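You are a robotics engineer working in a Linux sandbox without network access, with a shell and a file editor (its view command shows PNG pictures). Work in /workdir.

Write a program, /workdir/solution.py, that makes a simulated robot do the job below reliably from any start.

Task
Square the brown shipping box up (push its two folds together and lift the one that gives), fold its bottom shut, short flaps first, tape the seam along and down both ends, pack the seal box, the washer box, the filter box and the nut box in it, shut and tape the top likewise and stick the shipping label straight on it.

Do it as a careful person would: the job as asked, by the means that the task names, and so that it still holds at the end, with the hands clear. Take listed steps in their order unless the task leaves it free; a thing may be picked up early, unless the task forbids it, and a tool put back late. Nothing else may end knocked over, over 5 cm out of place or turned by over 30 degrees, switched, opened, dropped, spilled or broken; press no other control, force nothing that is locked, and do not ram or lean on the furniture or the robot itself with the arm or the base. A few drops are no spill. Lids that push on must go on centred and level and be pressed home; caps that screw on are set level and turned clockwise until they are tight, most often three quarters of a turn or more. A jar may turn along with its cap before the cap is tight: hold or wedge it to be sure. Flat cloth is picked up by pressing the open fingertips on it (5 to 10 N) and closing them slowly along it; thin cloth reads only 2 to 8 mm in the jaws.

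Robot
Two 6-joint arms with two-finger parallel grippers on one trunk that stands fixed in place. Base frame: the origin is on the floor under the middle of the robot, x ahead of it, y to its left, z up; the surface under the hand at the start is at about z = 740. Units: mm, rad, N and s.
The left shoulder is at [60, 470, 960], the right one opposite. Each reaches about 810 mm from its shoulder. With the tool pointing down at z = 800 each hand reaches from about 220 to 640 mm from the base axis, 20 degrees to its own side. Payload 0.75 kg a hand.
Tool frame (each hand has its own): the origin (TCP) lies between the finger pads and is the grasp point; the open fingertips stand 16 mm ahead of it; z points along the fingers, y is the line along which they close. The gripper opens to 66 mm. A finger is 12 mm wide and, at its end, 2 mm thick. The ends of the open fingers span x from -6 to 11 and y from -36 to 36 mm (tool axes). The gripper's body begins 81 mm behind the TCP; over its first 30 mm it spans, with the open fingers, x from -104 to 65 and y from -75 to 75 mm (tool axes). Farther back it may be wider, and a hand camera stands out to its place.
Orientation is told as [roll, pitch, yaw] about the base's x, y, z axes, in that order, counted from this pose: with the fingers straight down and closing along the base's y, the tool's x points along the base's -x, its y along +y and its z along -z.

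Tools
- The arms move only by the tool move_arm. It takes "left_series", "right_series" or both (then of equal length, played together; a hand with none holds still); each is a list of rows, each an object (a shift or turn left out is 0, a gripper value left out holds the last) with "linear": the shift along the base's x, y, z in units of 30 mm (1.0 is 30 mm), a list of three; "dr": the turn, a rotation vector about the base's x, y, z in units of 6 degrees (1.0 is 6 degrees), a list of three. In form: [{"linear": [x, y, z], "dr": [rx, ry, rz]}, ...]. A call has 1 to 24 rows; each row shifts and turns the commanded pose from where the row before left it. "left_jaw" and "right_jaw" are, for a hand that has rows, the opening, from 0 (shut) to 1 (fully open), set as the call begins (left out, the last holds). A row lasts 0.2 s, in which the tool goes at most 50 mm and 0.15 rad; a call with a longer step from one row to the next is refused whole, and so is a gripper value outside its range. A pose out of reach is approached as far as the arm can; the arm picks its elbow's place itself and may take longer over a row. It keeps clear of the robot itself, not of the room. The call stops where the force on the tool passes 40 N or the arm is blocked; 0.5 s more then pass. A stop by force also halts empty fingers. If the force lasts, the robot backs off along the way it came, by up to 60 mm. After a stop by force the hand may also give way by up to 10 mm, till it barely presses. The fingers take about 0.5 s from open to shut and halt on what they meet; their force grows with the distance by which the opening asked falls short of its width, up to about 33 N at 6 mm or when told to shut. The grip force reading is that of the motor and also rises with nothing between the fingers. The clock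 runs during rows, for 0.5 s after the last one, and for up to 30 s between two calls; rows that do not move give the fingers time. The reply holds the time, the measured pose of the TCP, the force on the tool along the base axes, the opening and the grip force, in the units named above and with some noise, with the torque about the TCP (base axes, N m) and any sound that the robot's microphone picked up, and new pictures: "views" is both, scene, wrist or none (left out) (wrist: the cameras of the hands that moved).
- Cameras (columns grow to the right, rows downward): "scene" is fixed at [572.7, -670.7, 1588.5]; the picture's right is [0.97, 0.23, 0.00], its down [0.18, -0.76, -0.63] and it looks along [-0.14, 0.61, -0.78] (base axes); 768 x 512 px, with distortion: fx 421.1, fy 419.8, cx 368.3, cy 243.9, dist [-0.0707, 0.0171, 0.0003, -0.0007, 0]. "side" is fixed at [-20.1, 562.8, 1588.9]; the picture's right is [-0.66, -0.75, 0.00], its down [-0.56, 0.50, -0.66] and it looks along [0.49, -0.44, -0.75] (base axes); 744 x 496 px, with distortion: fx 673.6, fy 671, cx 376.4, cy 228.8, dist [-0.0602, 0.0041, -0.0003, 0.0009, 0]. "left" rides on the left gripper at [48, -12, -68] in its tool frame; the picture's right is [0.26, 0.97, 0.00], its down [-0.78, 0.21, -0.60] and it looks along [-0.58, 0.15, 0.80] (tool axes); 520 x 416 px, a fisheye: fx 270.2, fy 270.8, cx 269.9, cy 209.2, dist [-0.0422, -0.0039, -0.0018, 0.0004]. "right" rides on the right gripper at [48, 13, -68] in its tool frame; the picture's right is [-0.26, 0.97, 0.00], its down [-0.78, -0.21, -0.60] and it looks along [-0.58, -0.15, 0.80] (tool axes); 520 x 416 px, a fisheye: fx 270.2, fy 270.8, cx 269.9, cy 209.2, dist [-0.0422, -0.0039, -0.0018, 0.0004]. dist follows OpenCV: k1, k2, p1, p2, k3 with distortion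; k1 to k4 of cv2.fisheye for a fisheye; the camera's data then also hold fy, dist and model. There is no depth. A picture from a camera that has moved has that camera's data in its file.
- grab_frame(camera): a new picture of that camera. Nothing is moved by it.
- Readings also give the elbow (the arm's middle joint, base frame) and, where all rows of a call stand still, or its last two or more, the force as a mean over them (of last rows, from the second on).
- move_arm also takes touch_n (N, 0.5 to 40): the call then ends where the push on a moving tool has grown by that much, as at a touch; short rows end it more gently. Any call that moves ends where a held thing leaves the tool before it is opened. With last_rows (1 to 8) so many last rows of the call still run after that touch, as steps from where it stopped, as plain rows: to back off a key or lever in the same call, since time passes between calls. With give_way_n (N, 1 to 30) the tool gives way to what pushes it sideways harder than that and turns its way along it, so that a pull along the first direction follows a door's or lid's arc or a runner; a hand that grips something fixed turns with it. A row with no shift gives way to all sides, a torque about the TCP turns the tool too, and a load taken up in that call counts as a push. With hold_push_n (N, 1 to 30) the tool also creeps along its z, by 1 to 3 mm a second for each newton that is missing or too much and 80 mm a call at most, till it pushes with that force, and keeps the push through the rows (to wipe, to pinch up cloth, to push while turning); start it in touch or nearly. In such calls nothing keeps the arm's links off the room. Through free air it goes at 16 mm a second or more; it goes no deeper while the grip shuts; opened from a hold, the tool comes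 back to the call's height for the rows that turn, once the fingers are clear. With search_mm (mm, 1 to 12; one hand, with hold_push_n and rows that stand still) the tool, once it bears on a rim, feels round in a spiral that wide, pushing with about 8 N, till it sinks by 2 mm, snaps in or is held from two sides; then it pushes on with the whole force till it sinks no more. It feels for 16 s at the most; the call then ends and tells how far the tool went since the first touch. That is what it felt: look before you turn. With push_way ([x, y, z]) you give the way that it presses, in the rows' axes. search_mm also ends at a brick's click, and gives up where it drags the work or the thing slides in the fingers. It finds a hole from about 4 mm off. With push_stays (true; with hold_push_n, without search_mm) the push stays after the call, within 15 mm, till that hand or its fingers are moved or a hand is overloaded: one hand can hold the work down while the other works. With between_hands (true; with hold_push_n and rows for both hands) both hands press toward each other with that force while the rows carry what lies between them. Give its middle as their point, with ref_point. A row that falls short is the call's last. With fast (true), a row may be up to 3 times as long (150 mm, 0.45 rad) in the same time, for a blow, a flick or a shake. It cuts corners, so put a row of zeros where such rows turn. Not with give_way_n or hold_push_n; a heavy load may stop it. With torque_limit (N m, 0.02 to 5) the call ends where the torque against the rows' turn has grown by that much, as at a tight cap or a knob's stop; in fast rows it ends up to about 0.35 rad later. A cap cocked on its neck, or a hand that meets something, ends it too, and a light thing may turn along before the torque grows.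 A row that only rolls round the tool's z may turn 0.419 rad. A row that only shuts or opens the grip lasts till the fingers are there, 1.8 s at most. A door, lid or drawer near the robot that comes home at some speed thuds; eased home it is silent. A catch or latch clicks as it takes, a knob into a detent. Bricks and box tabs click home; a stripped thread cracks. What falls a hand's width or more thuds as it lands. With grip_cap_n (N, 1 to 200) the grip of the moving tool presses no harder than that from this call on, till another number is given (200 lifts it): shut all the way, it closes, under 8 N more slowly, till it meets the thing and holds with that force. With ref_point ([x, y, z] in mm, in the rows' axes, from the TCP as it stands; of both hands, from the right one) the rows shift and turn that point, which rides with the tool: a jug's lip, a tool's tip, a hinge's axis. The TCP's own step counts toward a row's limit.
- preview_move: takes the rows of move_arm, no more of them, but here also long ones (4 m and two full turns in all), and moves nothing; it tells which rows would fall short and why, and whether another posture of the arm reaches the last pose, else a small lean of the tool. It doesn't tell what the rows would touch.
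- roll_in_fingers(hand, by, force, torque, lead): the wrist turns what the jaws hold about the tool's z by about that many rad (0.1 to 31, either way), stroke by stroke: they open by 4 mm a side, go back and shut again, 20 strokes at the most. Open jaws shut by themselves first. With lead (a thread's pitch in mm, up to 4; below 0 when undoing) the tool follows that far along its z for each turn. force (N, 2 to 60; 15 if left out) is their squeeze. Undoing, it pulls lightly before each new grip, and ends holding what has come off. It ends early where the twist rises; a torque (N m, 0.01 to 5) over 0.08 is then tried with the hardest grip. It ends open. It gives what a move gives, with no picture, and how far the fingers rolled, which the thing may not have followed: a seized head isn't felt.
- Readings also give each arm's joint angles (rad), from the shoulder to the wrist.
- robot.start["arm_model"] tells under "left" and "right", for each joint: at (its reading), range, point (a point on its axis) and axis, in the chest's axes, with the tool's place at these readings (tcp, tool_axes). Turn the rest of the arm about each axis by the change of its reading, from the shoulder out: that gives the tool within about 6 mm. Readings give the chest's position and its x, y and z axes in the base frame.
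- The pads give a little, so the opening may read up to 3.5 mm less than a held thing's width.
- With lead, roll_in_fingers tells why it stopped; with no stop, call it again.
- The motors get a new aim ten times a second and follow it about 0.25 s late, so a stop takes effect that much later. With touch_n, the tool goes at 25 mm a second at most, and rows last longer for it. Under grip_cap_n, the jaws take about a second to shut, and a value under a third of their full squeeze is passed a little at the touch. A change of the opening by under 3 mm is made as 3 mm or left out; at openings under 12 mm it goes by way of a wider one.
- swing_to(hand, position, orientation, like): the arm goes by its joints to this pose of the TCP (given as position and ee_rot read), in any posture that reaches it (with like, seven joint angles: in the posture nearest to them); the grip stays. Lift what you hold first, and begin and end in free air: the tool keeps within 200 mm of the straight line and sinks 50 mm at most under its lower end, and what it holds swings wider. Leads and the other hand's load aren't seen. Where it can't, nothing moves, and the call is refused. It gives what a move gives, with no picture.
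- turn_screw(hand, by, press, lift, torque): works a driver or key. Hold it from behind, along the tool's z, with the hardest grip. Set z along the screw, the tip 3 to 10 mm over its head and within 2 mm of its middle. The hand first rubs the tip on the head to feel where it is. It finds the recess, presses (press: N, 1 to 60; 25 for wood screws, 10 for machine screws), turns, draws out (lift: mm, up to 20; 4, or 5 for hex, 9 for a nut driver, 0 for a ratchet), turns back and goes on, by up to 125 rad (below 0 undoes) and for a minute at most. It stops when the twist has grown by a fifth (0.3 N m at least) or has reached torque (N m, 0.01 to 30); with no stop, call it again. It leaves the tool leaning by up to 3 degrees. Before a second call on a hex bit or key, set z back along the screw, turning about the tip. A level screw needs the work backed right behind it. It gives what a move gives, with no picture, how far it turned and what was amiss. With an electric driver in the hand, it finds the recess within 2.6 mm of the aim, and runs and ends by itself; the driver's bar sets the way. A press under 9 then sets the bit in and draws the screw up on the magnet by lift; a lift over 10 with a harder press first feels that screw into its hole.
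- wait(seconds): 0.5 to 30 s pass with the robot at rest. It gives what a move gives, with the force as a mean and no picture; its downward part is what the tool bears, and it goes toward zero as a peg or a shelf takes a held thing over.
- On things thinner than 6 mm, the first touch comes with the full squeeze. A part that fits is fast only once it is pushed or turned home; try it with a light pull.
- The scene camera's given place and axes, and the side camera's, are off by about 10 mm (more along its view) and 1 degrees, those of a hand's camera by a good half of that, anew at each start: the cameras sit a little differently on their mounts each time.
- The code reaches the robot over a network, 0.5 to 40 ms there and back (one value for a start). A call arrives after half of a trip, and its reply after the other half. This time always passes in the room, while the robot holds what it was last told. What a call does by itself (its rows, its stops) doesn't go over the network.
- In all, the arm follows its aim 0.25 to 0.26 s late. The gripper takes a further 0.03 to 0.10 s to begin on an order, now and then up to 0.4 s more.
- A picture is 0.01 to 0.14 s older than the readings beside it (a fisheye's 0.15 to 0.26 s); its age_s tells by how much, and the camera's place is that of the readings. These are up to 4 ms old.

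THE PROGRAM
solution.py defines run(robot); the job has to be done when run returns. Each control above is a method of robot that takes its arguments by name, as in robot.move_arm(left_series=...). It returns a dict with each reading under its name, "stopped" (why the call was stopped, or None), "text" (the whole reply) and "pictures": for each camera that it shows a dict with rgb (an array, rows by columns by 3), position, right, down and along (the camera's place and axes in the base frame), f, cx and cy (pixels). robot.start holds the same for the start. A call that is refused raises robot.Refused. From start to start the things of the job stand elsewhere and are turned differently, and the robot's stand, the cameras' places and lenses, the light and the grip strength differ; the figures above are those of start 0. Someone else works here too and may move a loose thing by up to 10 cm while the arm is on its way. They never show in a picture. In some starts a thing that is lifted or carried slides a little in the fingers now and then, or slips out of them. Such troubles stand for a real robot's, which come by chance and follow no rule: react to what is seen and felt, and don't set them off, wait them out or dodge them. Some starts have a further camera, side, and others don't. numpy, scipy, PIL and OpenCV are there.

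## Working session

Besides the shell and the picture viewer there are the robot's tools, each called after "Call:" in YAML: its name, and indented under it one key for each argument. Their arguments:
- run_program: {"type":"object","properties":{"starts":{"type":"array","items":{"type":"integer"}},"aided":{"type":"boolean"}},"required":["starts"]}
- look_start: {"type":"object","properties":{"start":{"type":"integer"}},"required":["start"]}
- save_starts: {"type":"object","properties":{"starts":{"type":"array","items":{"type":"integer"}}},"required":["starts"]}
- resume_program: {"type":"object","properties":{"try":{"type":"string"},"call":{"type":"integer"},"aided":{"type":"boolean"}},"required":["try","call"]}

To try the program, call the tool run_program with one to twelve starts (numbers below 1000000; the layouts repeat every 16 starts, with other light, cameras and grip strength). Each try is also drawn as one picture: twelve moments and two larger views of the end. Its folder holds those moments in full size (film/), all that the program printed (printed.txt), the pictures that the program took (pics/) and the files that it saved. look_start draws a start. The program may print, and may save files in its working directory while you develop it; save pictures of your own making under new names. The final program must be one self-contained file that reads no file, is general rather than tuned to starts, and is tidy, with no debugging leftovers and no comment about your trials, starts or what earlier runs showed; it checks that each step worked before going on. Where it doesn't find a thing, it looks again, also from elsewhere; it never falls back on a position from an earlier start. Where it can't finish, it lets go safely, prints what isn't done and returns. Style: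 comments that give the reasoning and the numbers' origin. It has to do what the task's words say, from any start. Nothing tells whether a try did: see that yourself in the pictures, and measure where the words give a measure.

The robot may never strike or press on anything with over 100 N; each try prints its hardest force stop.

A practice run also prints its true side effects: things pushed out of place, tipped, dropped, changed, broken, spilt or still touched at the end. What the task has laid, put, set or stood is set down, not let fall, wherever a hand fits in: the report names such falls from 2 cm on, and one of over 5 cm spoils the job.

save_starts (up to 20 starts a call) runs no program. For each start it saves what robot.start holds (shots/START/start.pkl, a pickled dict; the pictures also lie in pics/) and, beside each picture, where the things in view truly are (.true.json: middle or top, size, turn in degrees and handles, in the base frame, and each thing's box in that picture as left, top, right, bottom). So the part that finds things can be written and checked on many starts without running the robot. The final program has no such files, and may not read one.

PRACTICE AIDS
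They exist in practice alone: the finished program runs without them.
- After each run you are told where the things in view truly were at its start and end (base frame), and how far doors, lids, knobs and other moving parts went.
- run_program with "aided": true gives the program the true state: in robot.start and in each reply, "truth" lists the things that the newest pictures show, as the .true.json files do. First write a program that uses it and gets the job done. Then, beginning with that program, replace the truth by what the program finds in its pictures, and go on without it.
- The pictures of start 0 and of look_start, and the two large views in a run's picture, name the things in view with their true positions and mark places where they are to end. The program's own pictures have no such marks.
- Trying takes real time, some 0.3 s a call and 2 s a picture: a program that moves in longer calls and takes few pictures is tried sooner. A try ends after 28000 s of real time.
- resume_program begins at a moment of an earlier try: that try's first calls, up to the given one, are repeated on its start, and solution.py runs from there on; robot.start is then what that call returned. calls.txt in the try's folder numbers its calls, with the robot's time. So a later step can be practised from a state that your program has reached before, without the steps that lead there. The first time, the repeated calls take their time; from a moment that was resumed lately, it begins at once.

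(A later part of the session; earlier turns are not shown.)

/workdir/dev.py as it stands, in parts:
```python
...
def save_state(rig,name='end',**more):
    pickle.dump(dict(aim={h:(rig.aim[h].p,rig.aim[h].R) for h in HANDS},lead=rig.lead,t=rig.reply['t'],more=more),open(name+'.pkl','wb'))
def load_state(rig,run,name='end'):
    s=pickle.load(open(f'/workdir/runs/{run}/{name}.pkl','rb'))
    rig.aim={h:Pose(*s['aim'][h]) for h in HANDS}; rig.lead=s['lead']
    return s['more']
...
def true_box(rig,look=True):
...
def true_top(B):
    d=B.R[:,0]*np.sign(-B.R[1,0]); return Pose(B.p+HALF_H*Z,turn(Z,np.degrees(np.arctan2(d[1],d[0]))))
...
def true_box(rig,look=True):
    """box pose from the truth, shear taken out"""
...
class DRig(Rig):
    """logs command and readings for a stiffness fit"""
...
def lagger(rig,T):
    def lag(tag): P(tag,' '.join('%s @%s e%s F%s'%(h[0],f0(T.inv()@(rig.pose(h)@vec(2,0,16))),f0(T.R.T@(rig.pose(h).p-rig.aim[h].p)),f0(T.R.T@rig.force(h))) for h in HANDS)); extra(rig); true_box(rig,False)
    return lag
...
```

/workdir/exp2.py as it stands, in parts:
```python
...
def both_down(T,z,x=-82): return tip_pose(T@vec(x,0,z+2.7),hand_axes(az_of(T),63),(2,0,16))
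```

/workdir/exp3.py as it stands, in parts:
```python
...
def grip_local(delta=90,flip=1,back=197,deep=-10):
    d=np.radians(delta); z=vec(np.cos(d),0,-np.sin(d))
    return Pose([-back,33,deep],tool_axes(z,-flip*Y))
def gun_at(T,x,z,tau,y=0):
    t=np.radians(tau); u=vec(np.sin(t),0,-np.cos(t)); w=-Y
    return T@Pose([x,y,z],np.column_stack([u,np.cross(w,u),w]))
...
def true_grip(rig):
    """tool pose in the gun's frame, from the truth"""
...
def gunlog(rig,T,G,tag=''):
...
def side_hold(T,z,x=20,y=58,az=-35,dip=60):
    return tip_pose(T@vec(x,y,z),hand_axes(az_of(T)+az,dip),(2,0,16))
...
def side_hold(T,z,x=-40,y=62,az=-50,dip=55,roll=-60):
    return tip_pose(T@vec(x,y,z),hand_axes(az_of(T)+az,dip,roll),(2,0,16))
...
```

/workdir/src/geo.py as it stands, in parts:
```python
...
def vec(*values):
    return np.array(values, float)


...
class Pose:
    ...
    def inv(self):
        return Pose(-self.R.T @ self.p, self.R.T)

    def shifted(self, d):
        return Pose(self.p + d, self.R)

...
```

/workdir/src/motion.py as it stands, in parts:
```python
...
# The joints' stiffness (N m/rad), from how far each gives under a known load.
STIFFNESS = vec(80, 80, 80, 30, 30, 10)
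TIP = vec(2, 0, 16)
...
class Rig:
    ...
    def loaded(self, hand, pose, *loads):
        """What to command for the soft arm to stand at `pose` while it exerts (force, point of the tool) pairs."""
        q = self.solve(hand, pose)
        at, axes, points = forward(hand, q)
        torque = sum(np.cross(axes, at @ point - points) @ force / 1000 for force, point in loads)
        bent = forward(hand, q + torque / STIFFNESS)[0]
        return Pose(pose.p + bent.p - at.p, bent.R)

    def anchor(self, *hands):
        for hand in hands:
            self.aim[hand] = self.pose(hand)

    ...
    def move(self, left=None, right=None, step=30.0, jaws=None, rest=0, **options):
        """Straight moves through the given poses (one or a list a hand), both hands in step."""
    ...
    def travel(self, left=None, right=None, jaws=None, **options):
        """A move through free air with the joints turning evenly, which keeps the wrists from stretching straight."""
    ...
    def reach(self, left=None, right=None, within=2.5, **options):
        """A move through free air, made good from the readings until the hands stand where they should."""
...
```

```bash
cd /workdir && for r in 021 024 029 045 041 042; do echo "=== $r"; cat runs/${r}_*/solution.py; done; cat last states py
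```

```text
=== 021
import sys
sys.path.insert(0,'/workdir')
from dev import *
def run(robot):
    rig=Rig(robot)
    def frame():
        b=things(rig.reply)['brown shipping box']; return Pose([b['centre'][0],b['centre'][1],0],turn(Z,b['yaw']+90)), b['yaw']+90
    R0=tool_axes(heading(-50,62),heading(40)); l0=vec(3,0,16)
    rig.travel(left=tip_pose([400,-15,800],R0,l0))
    rig.move(left=tip_pose([400,-15,715],R0,l0),step=6,touch_n=8)
    rig.move(left=rig.aim['left'].shifted(-4*Z),step=4)
    rig.move(left=rig.aim['left'].shifted(vec(52,-5,0)),step=8)
    rig.move(left=rig.aim['left'].shifted(60*Z)); rig.anchor('left')
    robot.grab_frame(camera='side'); rig.move(left=rig.aim['left'].shifted(10*Z)); rep(rig,'free',{'left':l0})
    F,a0=frame()
    RL,lL=spat(a0-15,49,1,0); lL=vec(2,-2,16); RR,lR=spat(a0+95,58,1)
    tl=lambda: rig.pose('left')@lL
    tr=lambda: rig.pose('right')@lR
    L={'left':lL}; Rr={'right':lR}; B={**L,**Rr}
    PL=lambda *p: tip_pose(F@vec(*p),RL,lL)
    PR=lambda *p: tip_pose(F@vec(*p),RR,lR)
    rig.travel(left=PL(-138,-10,850),right=PR(-70,-272,850),jaws={'left':0})
    rig.reach(left=PL(-138,-10,765),right=PR(-70,-272,765))
    rig.move(left=PL(-138,-10,715),step=4,touch_n=8); zl=tl()[2]; rep(rig,'touch',B)
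    rig.anchor('left')
    rig.move(right=PR(-70,-272,715),step=4,touch_n=8); zr=tr()[2]
    rig.anchor('right')
    rig.reach(left=PL(-138,-10,zl+12),right=PR(-70,-272,zr+12));
    for x in (-132,-125):
        rig.reach(left=PL(x,-10,zl+5),within=1.5,step=5); rep(rig,'fwd',L)
    rig.move(left=rig.aim['left'].shifted(vec(2,0,-11)),step=4); rep(rig,'press',L)
    F,a0=frame()
    for y in (-266,-257):
        rig.reach(right=PR(-70,y,zr+3),within=1.5,step=5); rep(rig,'in',Rr)
    def arc(th,closed=False):
        a=np.radians(th); r=np.interp(th,[0,30,80],[145,144,138]); x=np.interp(th,[10,60],[-70,-40])
        R,l=spat(a0+95,np.interp(th,[10,50],[58,47]),1)
        if closed: l=vec(2,-2,16); r=125
        return tip_pose(F@vec(x,-110-r*np.cos(a)-3*np.sin(a),zr+2+r*np.sin(a)-3*np.cos(a)*(th>90)),R,l)
    def go(a,b,c=False): rig.move(right=[arc(t,c) for t in np.linspace(a,b,int(abs(a-b)/8)+2)[1:]],step=12); rep(rig,'to %d'%b,Rr)
    go(0,30); go(30,60); go(60,90)
    robot.grab_frame(camera='side')
    save_state(rig,'up',zl=zl,zr=zr,F=(F.p,F.R),a0=a0)
    go(90,110)
    rig.reply=robot.wait(seconds=25)
    rig.move(right=arc(90)); rig.move(right=rig.aim['right'].shifted(vec(0,-110,30)),step=12); rep(rig,'out',Rr)
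    rig.move(right=arc(35,True).shifted(vec(0,-40,30)),jaws={'right':0}); rig.move(right=arc(35,True))
    go(35,130,True); go(130,40,True)
    go(40,130,True); rig.reply=robot.wait(seconds=20); go(130,40,True)
    robot.grab_frame(camera='side');robot.grab_frame(camera='scene')
    save_state(rig,zl=zl,zr=zr,F=(F.p,F.R),a0=a0)
=== 024
import sys
sys.path.insert(0,'/workdir')
from exp2 import *
def run(robot):
    rig=Rig(robot)
    B=true_box(rig)
    G=pinch_local(25,25,25,-1); G.p[0]-=153.5/2*np.cos(np.radians(B.shear))
    boxes=standup_boxes(B)
    rig.travel(left=(B@G@Pose([0,0,-70])).shifted(20*Z),jaws={'left':66})
    rig.reach(left=B@G@Pose([0,0,-60])); rig.reach(left=B@G,step=15); st(rig,'near',['left'])
    robot.grab_frame(camera='left')
    rig.move(jaws={'left':0},rest=4); st(rig,'grip',['left']); true_box(rig)
    rig.move(left=boxes[1]@G,step=10); st(rig,'lift',['left']); true_box(rig)
    rig.move(left=[b@G for b in boxes[2:6]],step=20); st(rig,'half',['left']); true_box(rig)
    rig.move(left=[b@G for b in boxes[6:-1]],step=20); st(rig,'up',['left']); true_box(rig)
    save_state(rig,'held')
    rig.move(left=boxes[-1]@G,step=8,rest=2); st(rig,'down',['left']); true_box(rig)
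    rig.move(jaws={'left':50},rest=3)
    rig.move(left=rig.aim['left']@Pose([0,0,-70]),step=20); st(rig,'off',['left'])
    B=true_box(rig)
    save_state(rig,'stood')
=== 029
import sys
sys.path.insert(0,'/workdir')
from exp2 import *
def run(robot):
    rig=Rig(robot); load_state(rig,'024_start4','stood')
    B=true_box(rig); T=true_top(B)
    at=lambda a:{h:pad_short(T,h,a,47) for h in HANDS}
    def lag(tag): P(tag,' '.join('%s e%s F%s'%(h[0],f1(T.R.T@(rig.pose(h).p-rig.aim[h].p)),f0(T.R.T@rig.force(h))) for h in HANDS)); extra(rig); true_box(rig,False)
    def arc(a,b,step=8):
        A=np.linspace(a,b,int(abs(a-b)/12)+2)[1:]; rig.move(**{h:[at(x)[h] for x in A] for h in HANDS},step=step); lag(b)
    rig.move(left=rig.aim['left'].shifted(vec(-20,30,25)),right=rig.aim['right'].shifted(vec(0,-30,140)),jaws={'left':44,'right':44})
    rig.travel(**{h:p.shifted(70*Z) for h,p in at(-18).items()})
    rig.reach(**at(-18)); lag('start')
    arc(-18,45); arc(45,90); arc(90,135); arc(135,150); arc(150,160)
    robot.grab_frame(camera='side')
    rig.reply=robot.wait(seconds=10); lag('held')
    arc(160,70,15)
    arc(70,160,15); rig.reply=robot.wait(seconds=30); rig.reply=robot.wait(seconds=30); lag('held')
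    arc(160,70,15)
    rig.move(**{h:rig.aim[h].shifted(60*Z) for h in HANDS}); st(rig,'out')
    rig.reply=robot.wait(seconds=20)
    B=true_box(rig)
    save_state(rig,'short')
=== 045
import sys
sys.path.insert(0,'/workdir')
from exp3 import *
def run(robot):
    rig=DRig(robot); load_state(rig,'029_start4','short')
    B=true_box(rig); T=true_top(B)
    rig.move(**{h:rig.aim[h].shifted(25*Z) for h in HANDS},jaws={'left':40,'right':0})
    T2=Pose([*SPOT,T.p[2]],turn(Z,SPOT_YAW))
    rig.travel(left=far_pinch(T).shifted(70*Z),right=near_pose(T2,-18).shifted(vec(-20,-40,80)))
    rig.reach(left=far_pinch(T))
    rig.move(jaws={'left':0},rest=3); true_box(rig,False)
    rig.reach(left=far_pinch(T2).shifted(2*Z),step=10); true_box(rig,False)
    rig.move(jaws={'left':30},rest=2); rig.reach(left=far_pinch(T2)); 
    B=true_box(rig); T=true_top(B); lag=lagger(rig,T); W=T.R[:,1]
    rig.reach(left=far_pinch(T),right=near_pose(T,-15))
    rig.move(jaws={'left':0},rest=3); lag('pinched')
    hold=rig.pose('left'); a=-8; shift=0
    for k in range(16):
        to=min(90,a+14); ff=9*min(1,max(0,to)/15)*np.cos(np.radians(to))
        rig.move(right=near_pose(T,to,sink=np.interp(to,[0,20,90],[0,5,12])).shifted(shift*W),left=rig.loaded('left',hold,(-ff*W,vec(0,0,0))),step=8)
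        shift=(rig.pose('left').p-hold.p)@W
        tip=T.inv()@(rig.pose('right')@vec(2,0,16)); a=np.degrees(np.arctan2(tip[1]-shift+76.75,tip[2]+1.75)+np.arcsin(6/np.hypot(tip[1]-shift+76.75,tip[2]+1.75)))
        lag('to %.0f a %.0f shift %.0f'%(to,a,shift))
        if to==90: break
    rig.reply=robot.wait(seconds=3); lag('held')
    rig.move(right=[near_pose(T,a).shifted(shift*W) for a in (70,45,20)],step=15)
    rig.move(jaws={'left':30},rest=2); rig.anchor(*HANDS)
    rig.move(left=rig.aim['left'].shifted(60*Z),right=back_stop(T,-25).shifted(40*Z),jaws={'right':60})
    B=true_box(rig,False); T=true_top(B); lag=lagger(rig,T)
    rig.move(left=far_pose(T,-20).shifted(45*Z),jaws={'left':0})
    rig.reach(left=far_pose(T,-18),right=back_stop(T,-15)); lag('start')
    rig.move(right=back_stop(T,3),step=6); lag('backed')
    rig.follow('left',[far_pose(T,a) for a in (0,8,16,24,34)]); lag('far')
    rig.follow('left',[far_pose(T,a) for a in (46,58,70,82,90,90)]); lag('far')
    rig.reply=robot.wait(seconds=3)
    rig.move(left=[far_pose(T,a) for a in (75,55,35,15)],step=15); lag('back')
    rig.move(left=both_down(T,90),right=back_stop(T,-50).shifted(60*Z),jaws={'left':66})
    B=true_box(rig); T=true_top(B); lag=lagger(rig,T)
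    save_state(rig,'broken')
    rig.reach(left=both_down(T,58)); lag('over')
    for z,f in ((25,6),(0,12),(0,18)):
        rig.move(left=rig.loaded('left',both_down(T,z),(-f*Z,TIP)),step=6); lag(z)
    save_state(rig,'held')
    B=true_box(rig); T=true_top(B)
    K=Pose([551.5,-365.5,775]); G=grip_local(52,1,190,-3)
    rig.move(right=rig.aim['right'].shifted(vec(0,-60,40)),jaws={'right':50})
    rig.travel(right=(K@G).shifted(80*Z))
    rig.reach(right=(K@G).shifted(40*Z)); rig.reach(right=K@G,step=10)
    rig.move(jaws={'right':0},rest=4); robot.grab_frame(camera='scene'); rig.reply=robot.wait(seconds=0.5); true_grip(rig)
    rig.travel(right=[(K@G).shifted(110*Z),gun_at(T,190,50,0)@G]); st(rig,'staged',['right'])
    for c in ('scene','side','left','right'): robot.grab_frame(camera=c)
    rig.reply=robot.wait(seconds=0.5); G=true_grip(rig)
    rig.anchor('right'); rig.reach(right=gun_at(T,145,-55,0)@G); st(rig,'near',['right']); G=true_grip(rig)
    save_state(rig,'ready',T=(T.p,T.R),K=(K.p,K.R))
=== 041
import sys
sys.path.insert(0,'/workdir')
from exp3 import *
def run(robot):
    rig=DRig(robot); S=load_state(rig,'038_start4','ready'); T=Pose(*S['T'])
    robot.grab_frame(camera='side'); rig.reply=robot.wait(seconds=0.5); G=true_grip(rig)
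    for p in [(125,-55,0),(110,-55,0),(100,-55,0),(90,-55,0),(80,-55,0),(80,-45,0),(80,-35,0),(90,-20,0),(95,-10,0),(100,-5,0),(95,-3,5),(80,-5,10),(50,-5,15),(20,-5,20),(-10,-5,20)]:
        rig.move(right=gun_at(T,*p,-4)@G,step=6); gunlog(rig,T,G)
        if p[:2] in ((80,-55),(95,-10),(80,-5),(-10,-5)): robot.grab_frame(camera='side')
    robot.grab_frame(camera='left'); robot.grab_frame(camera='scene')
    save_state(rig,'mid',T=(T.p,T.R),G=(G.p,G.R))
=== 042
import sys
sys.path.insert(0,'/workdir')
from exp3 import *
def run(robot):
    rig=DRig(robot); S=load_state(rig,'041_start4','mid'); T=Pose(*S['T']); G=Pose(*S['G'])
    robot.grab_frame(camera='side'); rig.reply=robot.wait(seconds=0.5); lag=lagger(rig,T)
    rig.move(left=both_down(T,25,-95),step=8); lag('lifted'); rig.anchor('left'); robot.grab_frame(camera='side')
    hold=lambda z:side_hold(T,z,-75,60,-60,48,-90)
    rig.move(left=hold(30),jaws={'left':0}); rig.reach(left=hold(15)); lag('over')
    rig.move(left=hold(-15),step=6); lag('hold'); robot.grab_frame(camera='left')
    save_state(rig,'side',T=(T.p,T.R),G=(G.p,G.R))
    for p in [(-40,-5,15),(-80,-5,15),(-110,-5,15),(-125,-5,15),(-125,-12,15),(-125,-20,15),(-125,-30,15),(-125,-40,15),(-125,-60,15)]:
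        rig.move(right=gun_at(T,*p,-6)@G,step=6); gunlog(rig,T,G)
        if p[:2] in ((-110,-5),(-125,-20),(-125,-60)): robot.grab_frame(camera='side'); robot.grab_frame(camera='scene')
    lag('end')
#!/bin/bash
# newest run dir(s)
cd /workdir/runs; n=$(ls | tail -1 | cut -d_ -f1); for d in ${n}_*; do echo "== $d  ($(wc -l < $d/calls.txt) calls)"; cat $d/log.txt 2>/dev/null | sed 's/ L \[[^]]*\]//; s/ n [0-9]* res [0-9.]*//; s/-0.0,/0,/g; s/0.0,/0,/g' | cut -c1-${W:-200} | tail -${1:-200}; done
#!/usr/bin/env python3
import sys,glob,pickle,os
sys.path[:0]=['/workdir','/workdir/src']
runs=sorted(glob.glob('/workdir/runs/%s*'%(sys.argv[1] if len(sys.argv)>1 else sorted(os.listdir('/workdir/runs'))[-1][:3])))
for d in runs:
    calls=[l.split() for l in open(d+'/calls.txt') if l[0].isdigit()]
    out=[]
    for f in glob.glob(d+'/*.pkl'):
        if f.endswith('moves.pkl'): continue
        try: t=pickle.load(open(f,'rb'))['t']
        except Exception as e: continue
        c=[int(c[0]) for c in calls if abs(float(c[1])-t)<0.051 and c[3]!='grab_frame']
        out.append((c[-1] if c else -1,os.path.basename(f)[:-4]))
    print(os.path.basename(d),' '.join('%s@%d'%(n,c) for c,n in sorted(out)))
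#!/bin/bash
cd /workdir; PYTHONPATH=/workdir:/workdir/src:$PYTHONPATH exec python3 "$@"
```

```bash
cd /workdir && cat tools.py show.py show4.py; ls runs; cat runs/045_start4/log.txt | tail -60
```

```text
import json,pickle,sys
import numpy as np, cv2
def load(n): return pickle.load(open(f'/workdir/shots/{n}/start.pkl','rb'))
def truth(n):
    out={}
    import glob
    for f in glob.glob(f'/workdir/shots/{n}/pics/*.true.json'):
        for t in json.load(open(f))['things']: out.setdefault(t['name'],t)
    return out
def montage(ims,cols,scale=1.0):
    h=max(i.shape[0] for i in ims); w=max(i.shape[1] for i in ims)
    rows=(len(ims)+cols-1)//cols
    M=np.zeros((rows*h,cols*w,3),np.uint8)
    for k,i in enumerate(ims):
        M[(k//cols)*h:(k//cols)*h+i.shape[0],(k%cols)*w:(k%cols)*w+i.shape[1]]=i
    if scale!=1: M=cv2.resize(M,None,fx=scale,fy=scale,interpolation=cv2.INTER_AREA if scale<1 else cv2.INTER_CUBIC)
    return M
def save(p,rgb): cv2.imwrite(p,rgb[...,::-1])
def rd(p): return cv2.imread(p)[...,::-1].copy()
def label(im,t):
    im=im.copy(); cv2.putText(im,str(t),(4,16),0,0.55,(0,0,0),3); cv2.putText(im,str(t),(4,16),0,0.55,(255,255,0),1); return im
sys.path.insert(0,'/workdir/src')
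from geo import *
def plane_view(cam,o,u,v,w,h,s):
    """o: top-left, u: right dir, v: down dir, s px/mm"""
    a,b=np.meshgrid(np.arange(int(w*s))/s,np.arange(int(h*s))/s)
    return cam.resample(np.asarray(o,float)+a[...,None]*np.asarray(u,float)+b[...,None]*np.asarray(v,float))
def grid(im,s,x0,y0,sx=1,sy=1,d=20):
    im=im.copy(); o=im.copy()
    for k in range(0,int(im.shape[1]/s)+1,d):
        cv2.line(o,(int(k*s),0),(int(k*s),im.shape[0]),(0,255,255),1); cv2.putText(im,str(x0+sx*k),(int(k*s)+2,12),0,0.4,(255,255,0),1); cv2.putText(o,str(x0+sx*k),(int(k*s)+2,12),0,0.4,(255,255,0),1)
    for k in range(0,int(im.shape[0]/s)+1,d):
        cv2.line(o,(0,int(k*s)),(im.shape[1],int(k*s)),(0,255,255),1); cv2.putText(im,str(y0+sy*k),(2,int(k*s)+12),0,0.4,(255,255,0),1); cv2.putText(o,str(y0+sy*k),(2,int(k*s)+12),0,0.4,(255,255,0),1)
    return cv2.addWeighted(im,0.7,o,0.3,0)
def gamma(im,g=0.6): return (255*(im/255.)**g).astype(np.uint8)
import sys,glob,json
from tools import *
# usage: show.py run cam idxs(comma, negative ok) [crop x0,y0,x1,y1] [scale] [cols]
run=glob.glob('/workdir/runs/'+sys.argv[1]+'*')[0] if '_' not in sys.argv[1] else '/workdir/runs/'+sys.argv[1]
fs=sorted(glob.glob(run+'/pics/*_%s.png'%sys.argv[2]),key=lambda f:int(f.split('/')[-1].split('_')[0]))
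idx=range(len(fs)) if sys.argv[3]=='all' else [int(i) for i in sys.argv[3].split(',')]
ims=[]
for i in idx:
    im=rd(fs[i])
    if len(sys.argv)>4 and sys.argv[4]!='-':
        x0,y0,x1,y1=map(int,sys.argv[4].split(',')); im=im[y0:y1,x0:x1]
    s=float(sys.argv[5]) if len(sys.argv)>5 else 1
    if s!=1: im=cv2.resize(im,None,fx=s,fy=s,interpolation=cv2.INTER_CUBIC if s>1 else cv2.INTER_AREA)
    ims.append(label(gamma(im,0.8),fs[i].split('/')[-1][:-4]))
cols=int(sys.argv[6]) if len(sys.argv)>6 else max(1,min(len(ims),1400//ims[0].shape[1]))
save('/workdir/tmp/v.png',montage(ims,cols))
import sys,glob
from tools import *
# usage: show4.py run idxs(of all pictures) [scale] [cols]
run=glob.glob('/workdir/runs/'+sys.argv[1]+'*')[0]
fs=sorted(glob.glob(run+'/pics/*.png'),key=lambda f:int(f.split('/')[-1].split('_')[0]))
s=float(sys.argv[3]) if len(sys.argv)>3 else 1
ims=[]
for i in sys.argv[2].split(','):
    im=rd(fs[int(i)]); h=int(416*s); im=cv2.resize(im,(int(im.shape[1]*h/im.shape[0]),h),interpolation=cv2.INTER_AREA)
    c=np.zeros((h,int(624*s),3),np.uint8); c[:,:im.shape[1]]=im[:,:c.shape[1]]
    ims.append(label(gamma(c,0.8),fs[int(i)].split('/')[-1][:-4]))
save('/workdir/tmp/v.png',montage(ims,int(sys.argv[4]) if len(sys.argv)>4 else 2))
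002_start4
003_start4
004_start4
005_start4
006_start4
007_start4
008_start4
009_start21
009_start4
010_start21
011_start4
012_start4
013_start4
014_start4
015_start4
016_start4
017_start4
018_start4
019_start4
020_start4
021_start4
022_start4
023_start4
024_start4
025_start4
026_start4
027_start4
028_start4
029_start4
030_start4
031_start4
032_start4
033_start4
034_start4
035_start4
036_start4
037_start4
038_start4
039_start4
040_start4
041_start4
042_start4
043_start4
044_start4
045_start4
046_start10
   truebox [415.5 -23.4 866.3] L [-0.52, 0.85, -0.0] az 121.5 H [-0.0, -0.0, -1.0] n 10 res 0.7 sh 90 bb=-1 fb=-1 lb=85 rb=84
   truebox [415.9 -21.1 866.6] L [-0.52, 0.85, 0.0] az 121.4 H [0.0, 0.0, -1.0] n 10 res 0.6 sh 89 bb=-1 fb=-1 lb=85 rb=84
   truebox [392.2 -22.6 867.9] L [-0.85, 0.53, 0.01] az 148.1 H [-0.01, 0.01, -1.0] n 10 res 0.7 sh 87 fb=-1 lb=85 rb=84
   truebox [391.8 -21.6 866.3] L [-0.85, 0.53, 0.0] az 148.3 H [0.0, 0.0, -1.0] n 10 res 0.7 sh 87 fb=-1 lb=85 rb=84
pinched l @[-19 77 36] e[0 -1 1] F[6 -2 1] r @[-21 -100 55] e[-0 0 -1] F[0 -0 2]
   truebox [394.4 -20.0 867.2] L [-0.85, 0.52, -0.0] az 148.8 H [0.01, 0.0, -1.0] n 10 res 0.5 sh 87 bb=-1 fb=-1 lb=85 rb=84 ft=1
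to 6 a 11 shift -6 l @[-16 70 41] e[5 10 4] F[0 3 -4] r @[-19 -78 59] e[1 -2 -1] F[1 -13 -2]
   truebox [394.6 -29.6 875.9] L [-0.86, 0.51, -0.02] az 149.1 H [0.0, -0.03, -1.0] n 10 res 0.7 sh 88 bb=1 fb=9 lb=85 rb=84 ft=1
to 25 a 33 shift -12 l @[-17 65 42] e[8 25 2] F[-5 9 -5] r @[-19 -60 54] e[1 -3 -0] F[-1 -14 0]
   truebox [394.1 -30.9 871.3] L [-0.86, 0.51, -0.02] az 149.3 H [0.03, 0.02, -1.0] n 10 res 0.6 sh 89 bb=-2 fb=33 lb=86 rb=84 ft=1
to 47 a 53 shift -11 l @[-17 65 41] e[7 16 2] F[10 -0 -1] r @[-19 -43 39] e[1 -0 5] F[-1 -12 3]
   truebox [395.1 -31.5 870.8] L [-0.86, 0.51, -0.02] az 149.3 H [0.03, 0.01, -1.0] n 10 res 0.6 sh 89 bb=-1 fb=52 lb=88 rb=86 ft=1
to 67 a 69 shift -10 l @[-19 66 39] e[2 5 2] F[7 -2 -1] r @[-19 -33 26] e[0 3 13] F[1 3 9]
   truebox [393.8 -29.3 869.4] L [-0.86, 0.5, -0.01] az 149.7 H [0.02, 0.02, -1.0] n 10 res 0.6 sh 90 bb=-2 fb=69 lb=88 rb=88 ft=1
to 83 a 84 shift -11 l @[-22 66 38] e[-2 -6 2] F[9 -5 -1] r @[-19 -31 10] e[1 5 12] F[1 5 9]
   truebox [391.1 -29.8 868.2] L [-0.86, 0.51, -0.0] az 149.3 H [0.01, 0.02, -1.0] n 10 res 0.6 sh 91 bb=-2 fb=86 lb=89 rb=90 ft=2
to 90 a 88 shift -11 l @[-23 66 37] e[-4 -11 1] F[9 -6 -1] r @[-19 -32 6] e[0 7 14] F[1 8 10]
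   truebox [390.4 -30.0 867.3] L [-0.86, 0.51, -0.0] az 149.4 H [0.01, 0.01, -1.0] n 10 res 0.8 sh 91 bb=-2 fb=90 lb=90 rb=90 ft=2
held l @[-23 66 37] e[-4 -10 1] F[5 -5 -2] r @[-20 -32 6] e[0 7 14] F[1 7 10]
   truebox [390.4 -29.8 867.1] L [-0.86, 0.51, -0.0] az 149.3 H [0.01, 0.01, -1.0] n 10 res 0.8 sh 91 bb=-2 fb=90 lb=90 rb=90 ft=2
   truebox [396.7 -20.7 866.2] L [-0.86, 0.51, 0.0] az 149.5 H [-0.0, -0.0, -1.0] n 10 res 0.6 sh 90 bb=-1 fb=50 lb=87 rb=87
start l @[-20 98 55] e[0 0 0] F[3 -1 3] r @[-19 -98 -16] e[0 0 0] F[-1 -8 1]
   truebox [396.7 -20.7 866.2] L [-0.86, 0.51, 0.0] az 149.5 H [-0.0, -0.0, -1.0] n 10 res 0.6 sh 90 bb=-1 fb=50 lb=87 rb=87
backed l @[-21 98 54] e[-0 0 -0] F[2 -0 3] r @[-20 -81 -16] e[-0 -1 -0] F[-0 -9 0]
   truebox [398.7 -18.0 866.2] L [-0.87, 0.5, 0.0] az 149.9 H [-0.0, -0.0, -1.0] n 10 res 0.7 sh 90 bb=-1 fb=50 lb=87 rb=87
far l @[-17 50 53] e[9 20 5] F[-6 8 1] r @[-20 -82 -18] e[-0 -1 -2] F[0 -9 1]
   truebox [400.0 -19.4 867.6] L [-0.88, 0.48, 0.0] az 151.6 H [0.01, 0.01, -1.0] n 10 res 0.6 sh 89 bb=29 fb=49 lb=87 rb=86
far l @[-21 26 5] e[8 11 12] F[6 -1 11] r @[-20 -82 -18] e[-0 -1 -2] F[1 -8 2]
   truebox [398.2 -18.8 866.2] L [-0.88, 0.48, -0.0] az 151.5 H [0.0, 0.0, -1.0] n 10 res 0.8 sh 92 bb=90 fb=49 lb=90 rb=90 ft=1
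back l @[-21 66 57] e[-1 1 -2] F[11 -6 1] r @[-21 -80 -17] e[-1 1 -1] F[0 -5 1]
   truebox [398.4 -16.8 866.3] L [-0.88, 0.48, 0.0] az 151.4 H [-0.0, -0.0, -1.0] n 10 res 0.6 sh 91 bb=51 fb=49 lb=88 rb=88 ft=1
   truebox [398.4 -16.8 866.3] L [-0.88, 0.48, 0.0] az 151.4 H [-0.0, -0.0, -1.0] n 10 res 0.6 sh 91 bb=51 fb=49 lb=88 rb=88 ft=1
over l @[-82 -1 61] e[0 0 0] F[2 0 3] r @[-25 -135 45] e[-1 2 1] F[1 7 -0]
   truebox [398.4 -16.8 866.3] L [-0.88, 0.48, 0.0] az 151.4 H [-0.0, -0.0, -1.0] n 10 res 0.6 sh 91 bb=51 fb=49 lb=88 rb=88 ft=1
25 l @[-88 5 10] e[4 -0 13] F[3 -2 12] r @[-25 -136 44] e[-1 1 0] F[0 6 -1]
   truebox [398.4 -16.2 866.4] L [-0.88, 0.47, -0.0] az 151.7 H [0.0, -0.0, -1.0] n 10 res 0.7 sh 90 bb=78 fb=84 lb=89 rb=89 ft=1
   STOP stopped in row 10 (left hand): the force on the tool passed its limit at 43 N (the readings are from after the stop); the commanded pose is now the measured one
0 l @[-88 1 7] e[0 0 0] F[-4 2 4] r @[-24 -136 44] e[-0 1 0] F[1 1 1]
   >> stops so far: 1, the hardest at 43 N
   >> stopped in row 10 (left hand): the force on the tool passed its limit at 43 N (the readings are from after the stop); the commanded pose is now the measured one
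   truebox [396.5 -20.3 866.1] L [-0.88, 0.47, 0.0] az 151.7 H [-0.0, 0.0, -1.0] n 10 res 0.8 sh 90 bb=85 fb=87 lb=90 rb=90 bt=-3 ft=4
   STOP stopped in row 12 (left hand): the force on the tool passed its limit at 40 N (the readings are from after the stop); the commanded pose is now the measured one
0 l @[-87 3 7] e[0 0 0] F[-0 0 6] r @[-24 -136 44] e[-0 1 0] F[1 1 0]
   >> stops so far: 2, the hardest at 43 N
   >> stopped in row 12 (left hand): the force on the tool passed its limit at 40 N (the readings are from after the stop); the commanded pose is now the measured one
   truebox [397.9 -18.0 866.4] L [-0.88, 0.47, 0.0] az 151.8 H [-0.0, -0.0, -1.0] n 10 res 0.7 sh 90 bb=85 fb=87 lb=90 rb=90 bt=-1 ft=2
   truebox [397.9 -18.1 866.4] L [-0.88, 0.47, 0.0] az 151.9 H [-0.0, 0.0, -1.0] n 10 res 0.7 sh 90 bb=85 fb=87 lb=90 rb=90 bt=-1 ft=2
   grip p [-189.2 29.7 -2.3] delta 51.5 twist 0.4 w 22.1
   STOP right hand out of reach, approached as far as the arm can: row 6 (row 6: the arm is stretched; short by 9.0 mm and 0.035 rad)
staged r t346 [604 -122 1130] e [0.0 0.0 0.0] 0.0 F [-8 -2 -5] w21.7 q5 1.38
   >> right hand out of reach, approached as far as the arm can: row 6 (row 6: the arm is stretched; short by 9.0 mm and 0.035 rad)
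   >> stops so far: 2, the hardest at 43 N
   grip p [-191.9 34.5 -2.0] delta 48.6 twist -1.4 w 21.7
near r t349 [557 -102 1057] e [0.0 0.0 0.0] 0.0 F [-6 -3 -9] w21.7 q5 0.88
   >> stops so far: 2, the hardest at 43 N
   grip p [-192.4 35.2 -1.6] delta 49.1 twist -1.0 w 21.7
```

```bash
cd /workdir && sed -i 's/STIFFNESS = vec(80, 80, 80, 30, 30, 10)/STIFFNESS = vec(80, 175, 220, 35, 150, 10)/' src/motion.py && cat > solution.py <<'EOF'
import sys
sys.path.insert(0,'/workdir')
from exp3 import *
def run(robot):
    rig=DRig(robot); load_state(rig,'045_start4','broken')
    B=true_box(rig); T=true_top(B); lag=lagger(rig,T)
    rig.reach(left=both_down(T,58)); lag('over')
    for z,f in ((25,6),(0,12),(0,16)):
        rig.move(left=rig.loaded('left',both_down(T,z),(-f*Z,TIP)),step=6); lag(z)
    B=true_box(rig); T=true_top(B)
    K=Pose([551.5,-365.5,775]); G=grip_local(52,1,190,-3)
    rig.move(right=rig.aim['right'].shifted(vec(0,-60,40)),jaws={'right':50})
    rig.travel(right=(K@G).shifted(80*Z))
    rig.reach(right=(K@G).shifted(40*Z)); rig.reach(right=K@G,step=10)
    rig.move(jaws={'right':0},rest=4); robot.grab_frame(camera='scene'); rig.reply=robot.wait(seconds=0.5); true_grip(rig)
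    rig.travel(right=[(K@G).shifted(110*Z),gun_at(T,160,30,0)@G]); st(rig,'staged',['right'])
    for c in ('scene','side','left','right'): robot.grab_frame(camera=c)
    rig.reply=robot.wait(seconds=0.5); G=true_grip(rig)
    rig.anchor('right'); rig.reach(right=gun_at(T,145,-57,0)@G); st(rig,'near',['right']); G=true_grip(rig)
    save_state(rig,'ready',T=(T.p,T.R),K=(K.p,K.R),G=(G.p,G.R))
    def go(x,z,tau,fx,fz):
        k=gun_at(T,x,z,tau)
        rig.move(right=rig.loaded('right',k@G,(T.R@vec(fx,0,fz),G.inv().p)),step=6); gunlog(rig,T,G,'%d %d %d'%(x,z,tau))
    for p in [(125,-57,0,0,0),(125,-57,0,-4,0),(125,-57,0,-8,0),(125,-40,0,-8,0),(125,-20,0,-8,0),(125,0,0,-8,0),(121,8,0,-6,-6),(113,12,0,-2,-8),(80,12,5,0,-8),(50,12,10,0,-8),(20,12,15,0,-8),(-10,12,20,0,-8)]:
        go(*p)
    robot.grab_frame(camera='side')
    rig.move(left=both_down(T,25,-95),step=8); lag('lifted'); rig.anchor('left')
    hold=lambda z:side_hold(T,z,-75,60,-60,48,-90)
    rig.move(left=hold(30),jaws={'left':0}); rig.reach(left=hold(15)); lag('over')
    rig.move(left=rig.loaded('left',hold(0),(-12*Z,TIP)),step=6); lag('hold'); robot.grab_frame(camera='left')
    save_state(rig,'side',T=(T.p,T.R),K=(K.p,K.R),G=(G.p,G.R))
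    for p in [(-40,12,25,0,-8),(-80,12,35,0,-8),(-113,12,45,0,-8),(-121,8,50,6,-6),(-125,0,53,8,-2),(-125,-20,53,8,0),(-125,-40,53,8,0),(-125,-60,53,8,0),(-125,-60,45,8,0),(-125,-60,35,8,0),(-125,-60,28,8,0)]:
        go(*p)
        if p[:3] in ((-113,12,45),(-125,-20,53),(-125,-60,53),(-125,-60,28)): robot.grab_frame(camera='side'); robot.grab_frame(camera='scene')
    lag('end'); P(rig.heard); P(list(rig.reply))
    save_state(rig,'cut',T=(T.p,T.R),K=(K.p,K.R),G=(G.p,G.R))
EOF
```

```text
(no output)
```

Call:
resume_program:
  try: "045_start4"
  call: 154
  aided: true

```text
start 4: the program ran to its end; ended at 397 s after 71 calls; force stops 0; side effects: ct gun is still touched; ct carton back bottom is still touched; picture: runs/047_start4/film.png
truly, at the start (base frame, mm): brown shipping box middle [410.0, 50.0, 742.0], turned -90.0 degrees; seal box middle [631.0, 421.0, 764.0], turned 150.0 degrees; brown shipping box inside top [365.0, 50.0, 818.0], turned -90.0 degrees; washer box middle [579.0, 336.0, 766.0], turned 145.0 degrees; filter box middle [521.0, 489.0, 763.0], turned 147.0 degrees; nut box middle [468.0, 405.0, 765.0], turned 151.0 degrees; shipping label middle [450.0, -450.0, 821.0], turned -90.0 degrees; brown shipping box back bottom flap middle [321.0, -100.0, 751.0], turned to 0.0 degrees (shut 90.0, open 0.0); brown shipping box back wall middle [410.0, -100.0, 751.0], turned to 178.0 degrees (shut 90.0, open 0.0); brown shipping box front bottom flap middle [321.0, 50.0, 742.0], turned to 0.0 degrees (shut 90.0, open 0.0); brown shipping box left bottom flap middle [325.0, 85.0, 748.0], turned to 0.0 degrees (shut 90.0, open 0.0); brown shipping box back top flap middle [499.0, -100.0, 751.0], turned to 0.0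 degrees (shut 90.0, open 0.0); brown shipping box left wall middle [410.0, 85.0, 748.0], turned to 2.0 degrees (shut 90.0, open 0.0); brown shipping box front top flap middle [499.0, 50.0, 742.0], turned to 0.0 degrees (shut 90.0, open 0.0); brown shipping box left top flap middle [495.0, 85.0, 748.0], turned to 0.0 degrees (shut 90.0, open 0.0); red tape gun middle [410.0, -315.0, 775.0], turned 0.0 degrees
truly, at the end (base frame, mm): brown shipping box middle [357.0, -87.0, 866.0], turned -29.0 degrees; seal box middle [631.0, 421.0, 764.0], turned 150.0 degrees; brown shipping box inside top [394.0, -19.0, 911.0], turned -29.0 degrees; washer box middle [579.0, 336.0, 766.0], turned 145.0 degrees; filter box middle [521.0, 489.0, 763.0], turned 147.0 degrees; nut box middle [468.0, 405.0, 765.0], turned 151.0 degrees; shipping label middle [450.0, -450.0, 821.0], turned -90.0 degrees; brown shipping box left bottom flap middle [330.0, 17.0, 913.0], turned to 90.0 degrees (shut 90.0, open 0.0); red tape gun middle [309.0, 41.0, 1063.0], turned -21.0 degrees; brown shipping box back bottom flap middle [412.0, 15.0, 917.0], turned to 90.3 degrees (shut 90.0, open 0.0); brown shipping box back wall middle [430.0, 49.0, 866.0], turned to 89.5 degrees (shut 90.0, open 0.0); brown shipping box left wall middle [296.0, 35.0, 866.0], turned to 90.5 degrees (shut 90.0, open 0.0); brown shipping box front bottom flap middle [376.0, -53.0, 917.0], turned to 90.3 degrees (shut 90.0, open 0.0); brown shipping box right bottom flap middle [458.0, -55.0, 913.0], turned to 90.0 degrees (shut 90.0, open 0.0); brown shipping box left top flap middle [296.0, 35.0, 781.0], turned to -0.0 degrees (shut 90.0, open 0.0); brown shipping box back top flap middle [431.0, 50.0, 778.0],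 turned to -2.0 degrees (shut 90.0, open 0.0)
truly, parts that move: brown shipping box back bottom flap turns from 90 (shut) to 0 (open) degrees: 0 at the start, -2.1 to 90.3 on the way, 90.3 at the end; brown shipping box back wall turns from 90 (shut) to 0 (open) degrees: 178 at the start, 88.5 to 178 on the way, 89.5 at the end; brown shipping box front bottom flap turns from 90 (shut) to 0 (open) degrees: 0 at the start, -1.4 to 90.3 on the way, 90.3 at the end; brown shipping box left bottom flap turns from 90 (shut) to 0 (open) degrees: 0 at the start, 0 to 90.1 on the way, 90 at the end; brown shipping box back top flap turns from 90 (shut) to 0 (open) degrees: 0 at the start, -4.7 to 0.3 on the way, -2 at the end; brown shipping box left wall turns from 90 (shut) to 0 (open) degrees: 2 at the start, 2 to 91.5 on the way, 90.5 at the end; brown shipping box front top flap turns from 90 (shut) to 0 (open) degrees: 0 at the start, -0.7 to 2.3 on the way, 1.6 at the end; brown shipping box left top flap turns from 90 (shut) to 0 (open) degrees: 0 at the start, 0 to 0 on the way, -0 at the end
```

```bash
cd /workdir && ./last; ./states
```

```text
== 047_start4  (225 calls)
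   truebox [398.4 -16.8 866.3] az 151.4 H [0, 0, -1.0] sh 91 bb=51 fb=49 lb=88 rb=88 ft=1
over l @[-81 1 59] e[0 0 0] F[2 -2 3] r @[-25 -136 45] e[-1 1 1] F[1 7 -0]
   truebox [398.4 -16.8 866.3] az 151.4 H [0, 0, -1.0] sh 91 bb=51 fb=49 lb=88 rb=88 ft=1
25 l @[-83 4 24] e[2 2 9] F[1 -0 8] r @[-25 -136 45] e[-1 1 1] F[2 6 0]
   truebox [398.3 -16.6 866.3] az 151.5 H [0, 0, -1.0] sh 91 bb=62 fb=70 lb=88 rb=89 ft=1
0 l @[-84 2 4] e[6 -1 27] F[1 -2 23] r @[-25 -136 45] e[-1 1 1] F[-0 6 0]
   truebox [398.1 -17.3 866.3] az 151.6 H [0, 0, -1.0] sh 91 bb=90 fb=90 lb=90 rb=90 ft=1
0 l @[-84 1 3] e[9 -3 35] F[-3 3 27] r @[-25 -136 45] e[-1 1 1] F[1 5 -1]
   truebox [397.6 -17.7 866.3] az 151.7 H [0, 0, -1.0] sh 90 bb=90 fb=90 lb=90 rb=90 bt=-1 ft=2
   truebox [397.6 -17.7 866.3] az 151.7 H [0, 0, -1.0] sh 90 bb=90 fb=90 lb=90 rb=90 bt=-1 ft=2
   grip p [-191.4 30.0 -4.6] delta 52.2 twist -0.6 w 21.8
staged r t345 [575 -103 1118] e [5.8 3.5 -21.1] 4.2 F [-16 -8 -12] w21.7 q5 1.12
   grip p [-194.8 34.8 -4.2] delta 46.2 twist -1.3 w 21.7
near r t349 [557 -100 1056] e [0.0 0.0 0.0] 0.0 F [-13 -8 -8] w21.7 q5 0.94
   grip p [-194.0 34.9 -4.3] delta 46.6 twist -1.3 w 21.7
125 -57 0 cmd [125 -0 -57] read [126 -0 -63] true [125 -1 -63] tau -0 lean -1 dl 47 tw -1 F[9 14 -2] w21.7 bb=90 fb=90
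125 -57 0 cmd [90 9 -54] read [120 -1 -62] true [124 -1 -64] tau -0 lean -0 dl 46 tw -2 F[13 14 -2] w21.9 bb=90 fb=90
125 -57 0 cmd [55 17 -50] read [100 6 -59] true [127 4 -66] tau 3 lean -0 dl 47 tw -7 F[13 11 -2] w23.6 bb=90 fb=90
125 -40 0 cmd [55 17 -32] read [100 6 -40] true [124 6 -47] tau 2 lean -0 dl 47 tw -7 F[7 -2 -10] w23.6 bb=90 fb=90
   >> heard: rip
125 -20 0 cmd [54 18 -11] read [100 9 -13] true [125 7 -21] tau 3 lean 0 dl 47 tw -7 F[-1 -13 -11] w23.6 bb=90 fb=90
125 0 0 cmd [53 18 9] read [92 16 14] true [117 15 6] tau 2 lean 1 dl 47 tw -7 F[2 -8 -4] w23.6 bb=90 fb=90
   >> heard: rip
121 8 0 cmd [72 6 -4] read [94 11 12] true [120 10 5] tau 3 lean 0 dl 47 tw -7 F[0 -2 3] w23.5 bb=90 fb=90
113 12 0 cmd [102 -5 -11] read [112 -4 -4] true [125 4 -9] tau 3 lean 1 dl 44 tw -4 F[6 9 1] w22.3 bb=90 fb=90
80 12 5 cmd [83 -9 -11] read [112 -13 -15] true [126 -3 -19] tau 11 lean -0 dl 43 tw -4 F[12 15 1] w22.3 bb=90 fb=90
   >> heard: rip
50 12 10 cmd [49 -9 -11] read [103 -18 -12] true [125 -7 -13] tau 20 lean -1 dl 43 tw -6 F[15 15 -2] w23.0 bb=90 fb=90
20 12 15 cmd [15 -8 -11] read [86 -18 -8] true [121 -8 -2] tau 29 lean -1 dl 44 tw -9 F[16 15 -1] w25.0 bb=90 fb=90
-10 12 20 cmd [-18 -8 -12] read [4 -4 6] true [36 3 12] tau 30 lean 1 dl 45 tw -8 F[4 10 4] w24.6 bb=90 fb=90
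   >> heard: rip
lifted l @[-98 2 16] e[-2 3 -11] F[1 -1 -9] r @[-34 13 193] e[8 -1 22] F[1 7 7]
   >> heard: rip
   truebox [394.7 -16.9 866.2] az 151.2 H [0, 0, -1.0] sh 90 bb=90 fb=90 lb=90 rb=90
over l @[-74 59 15] e[0 0 0] F[-4 0 1] r @[-38 14 195] e[4 -0 24] F[0 5 6]
   truebox [394.7 -16.9 866.1] az 151.2 H [0, 0, -1.0] sh 90 bb=90 fb=90 lb=90 rb=90
hold l @[-79 60 -2] e[6 -3 23] F[-3 3 20] r @[-38 13 195] e[4 -1 24] F[1 5 7]
   truebox [393.8 -18.5 866.1] az 151.0 H [0, 0, -1.0] sh 90 bb=90 fb=90 lb=90 rb=90 bt=-2
-40 12 25 cmd [-52 -9 -13] read [-33 -1 12] true [-25 2 11] tau 28 lean 1 dl 46 tw -3 F[3 -7 4] w21.9 bb=90 fb=90
   >> heard: rip, rip
-80 12 35 cmd [-97 -10 -17] read [-80 0 10] true [-74 5 10] tau 37 lean 2 dl 45 tw -3 F[5 -7 2] w21.9 bb=90 fb=90
   >> heard: rip
-113 12 45 cmd [-132 -11 -22] read [-117 -2 6] true [-107 2 11] tau 48 lean 1 dl 45 tw -4 F[7 -9 2] w22.2 bb=90 fb=90
   >> heard: rip, rip
-121 8 50 cmd [-96 -7 -6] read [-95 -2 5] true [-88 2 11] tau 56 lean -0 dl 45 tw -4 F[7 -11 -4] w22.1 bb=90 fb=90
-125 0 53 cmd [-80 -2 9] read [-81 1 13] true [-80 6 13] tau 59 lean 0 dl 44 tw -2 F[8 -12 -5] w21.7 bb=90 fb=90
-125 -20 53 cmd [-76 1 -2] read [-75 6 11] true [-74 10 13] tau 62 lean 1 dl 45 tw -2 F[-3 3 3] w21.7 bb=90 fb=90
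-125 -40 53 cmd [-76 1 -23] read [-74 11 5] true [-70 15 10] tau 64 lean 3 dl 45 tw -3 F[-2 1 7] w22.0 bb=90 fb=90
   >> heard: rip
-125 -60 53 cmd [-77 1 -44] read [-72 13 -6] true [-60 17 11] tau 70 lean 3 dl 45 tw -6 F[-2 2 10] w23.1 bb=90 fb=90
-125 -60 45 cmd [-71 1 -43] read [-67 15 -6] true [-51 17 12] tau 63 lean 3 dl 46 tw -7 F[-5 7 7] w23.3 bb=90 fb=90
-125 -60 35 cmd [-65 1 -44] read [-59 17 -3] true [-41 23 11] tau 54 lean 5 dl 45 tw -7 F[-4 5 10] w23.3 bb=90 fb=90
-125 -60 28 cmd [-61 1 -46] read [-57 19 -1] true [-36 21 12] tau 48 lean 5 dl 46 tw -7 F[-4 4 13] w23.4 bb=90 fb=90
end l @[-78 60 -2] e[6 -3 23] F[-2 1 19] r @[-148 20 161] e[-8 1 40] F[-5 4 13]
   truebox [393.9 -18.9 866.1] az 151.1 H [0, 0, -1.0] sh 90 bb=90 fb=90 lb=90 rb=90 bt=-2
ripripripripriprip, ripriprip, riprip
['stopped', 'text', 't', 'left_position', 'left_ee_rot', 'left_force', 'left_moment', 'left_gripper_width', 'left_grip_force', 'left_joint angles', 'left_elbow', 'right_position', 'right_ee_rot', 'rig
047_start4 ready@186 side@205 cut@223
```

```bash
cd /workdir && ls runs/047_start4/pics | grep png | tr '\n' ' '; ./py show4.py 047 -1,-2,-7,-8 1.1 2
```

```text
187_side.png 188_scene.png 196_side.png 197_scene.png 206_scene.png 210_scene.png 211_side.png 212_left.png 213_right.png 232_side.png 239_left.png 244_side.png 245_scene.png 249_side.png 250_scene.png 253_side.png 254_scene.png 258_side.png 259_scene.png 
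```

View /workdir/tmp/v.png

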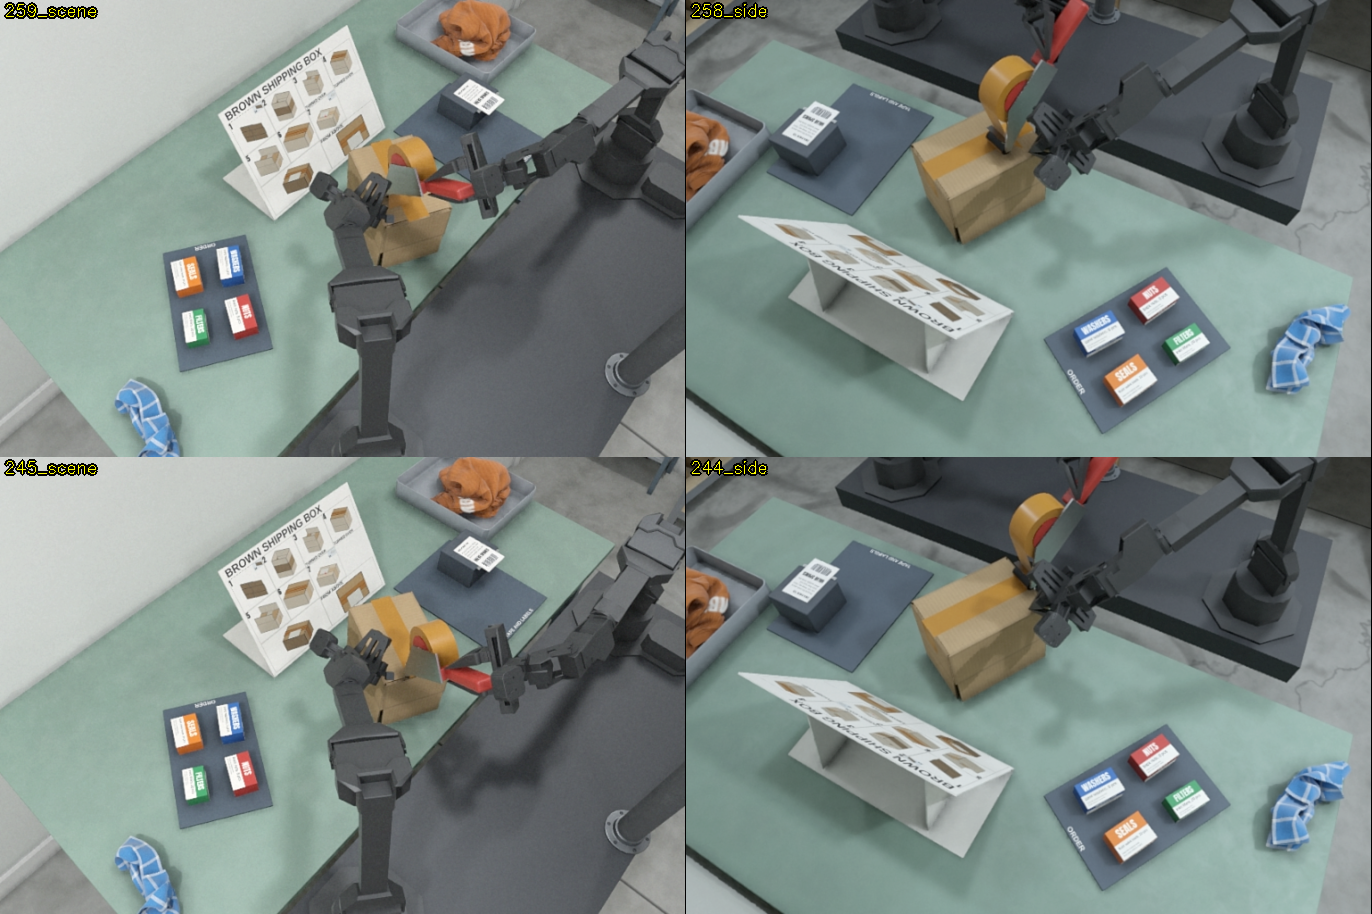

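```bash
cd /workdir && ./py show.py 047 scene -4,-3,-2,-1 360,130,540,310 3.5 2
```

```text
(no output)
```

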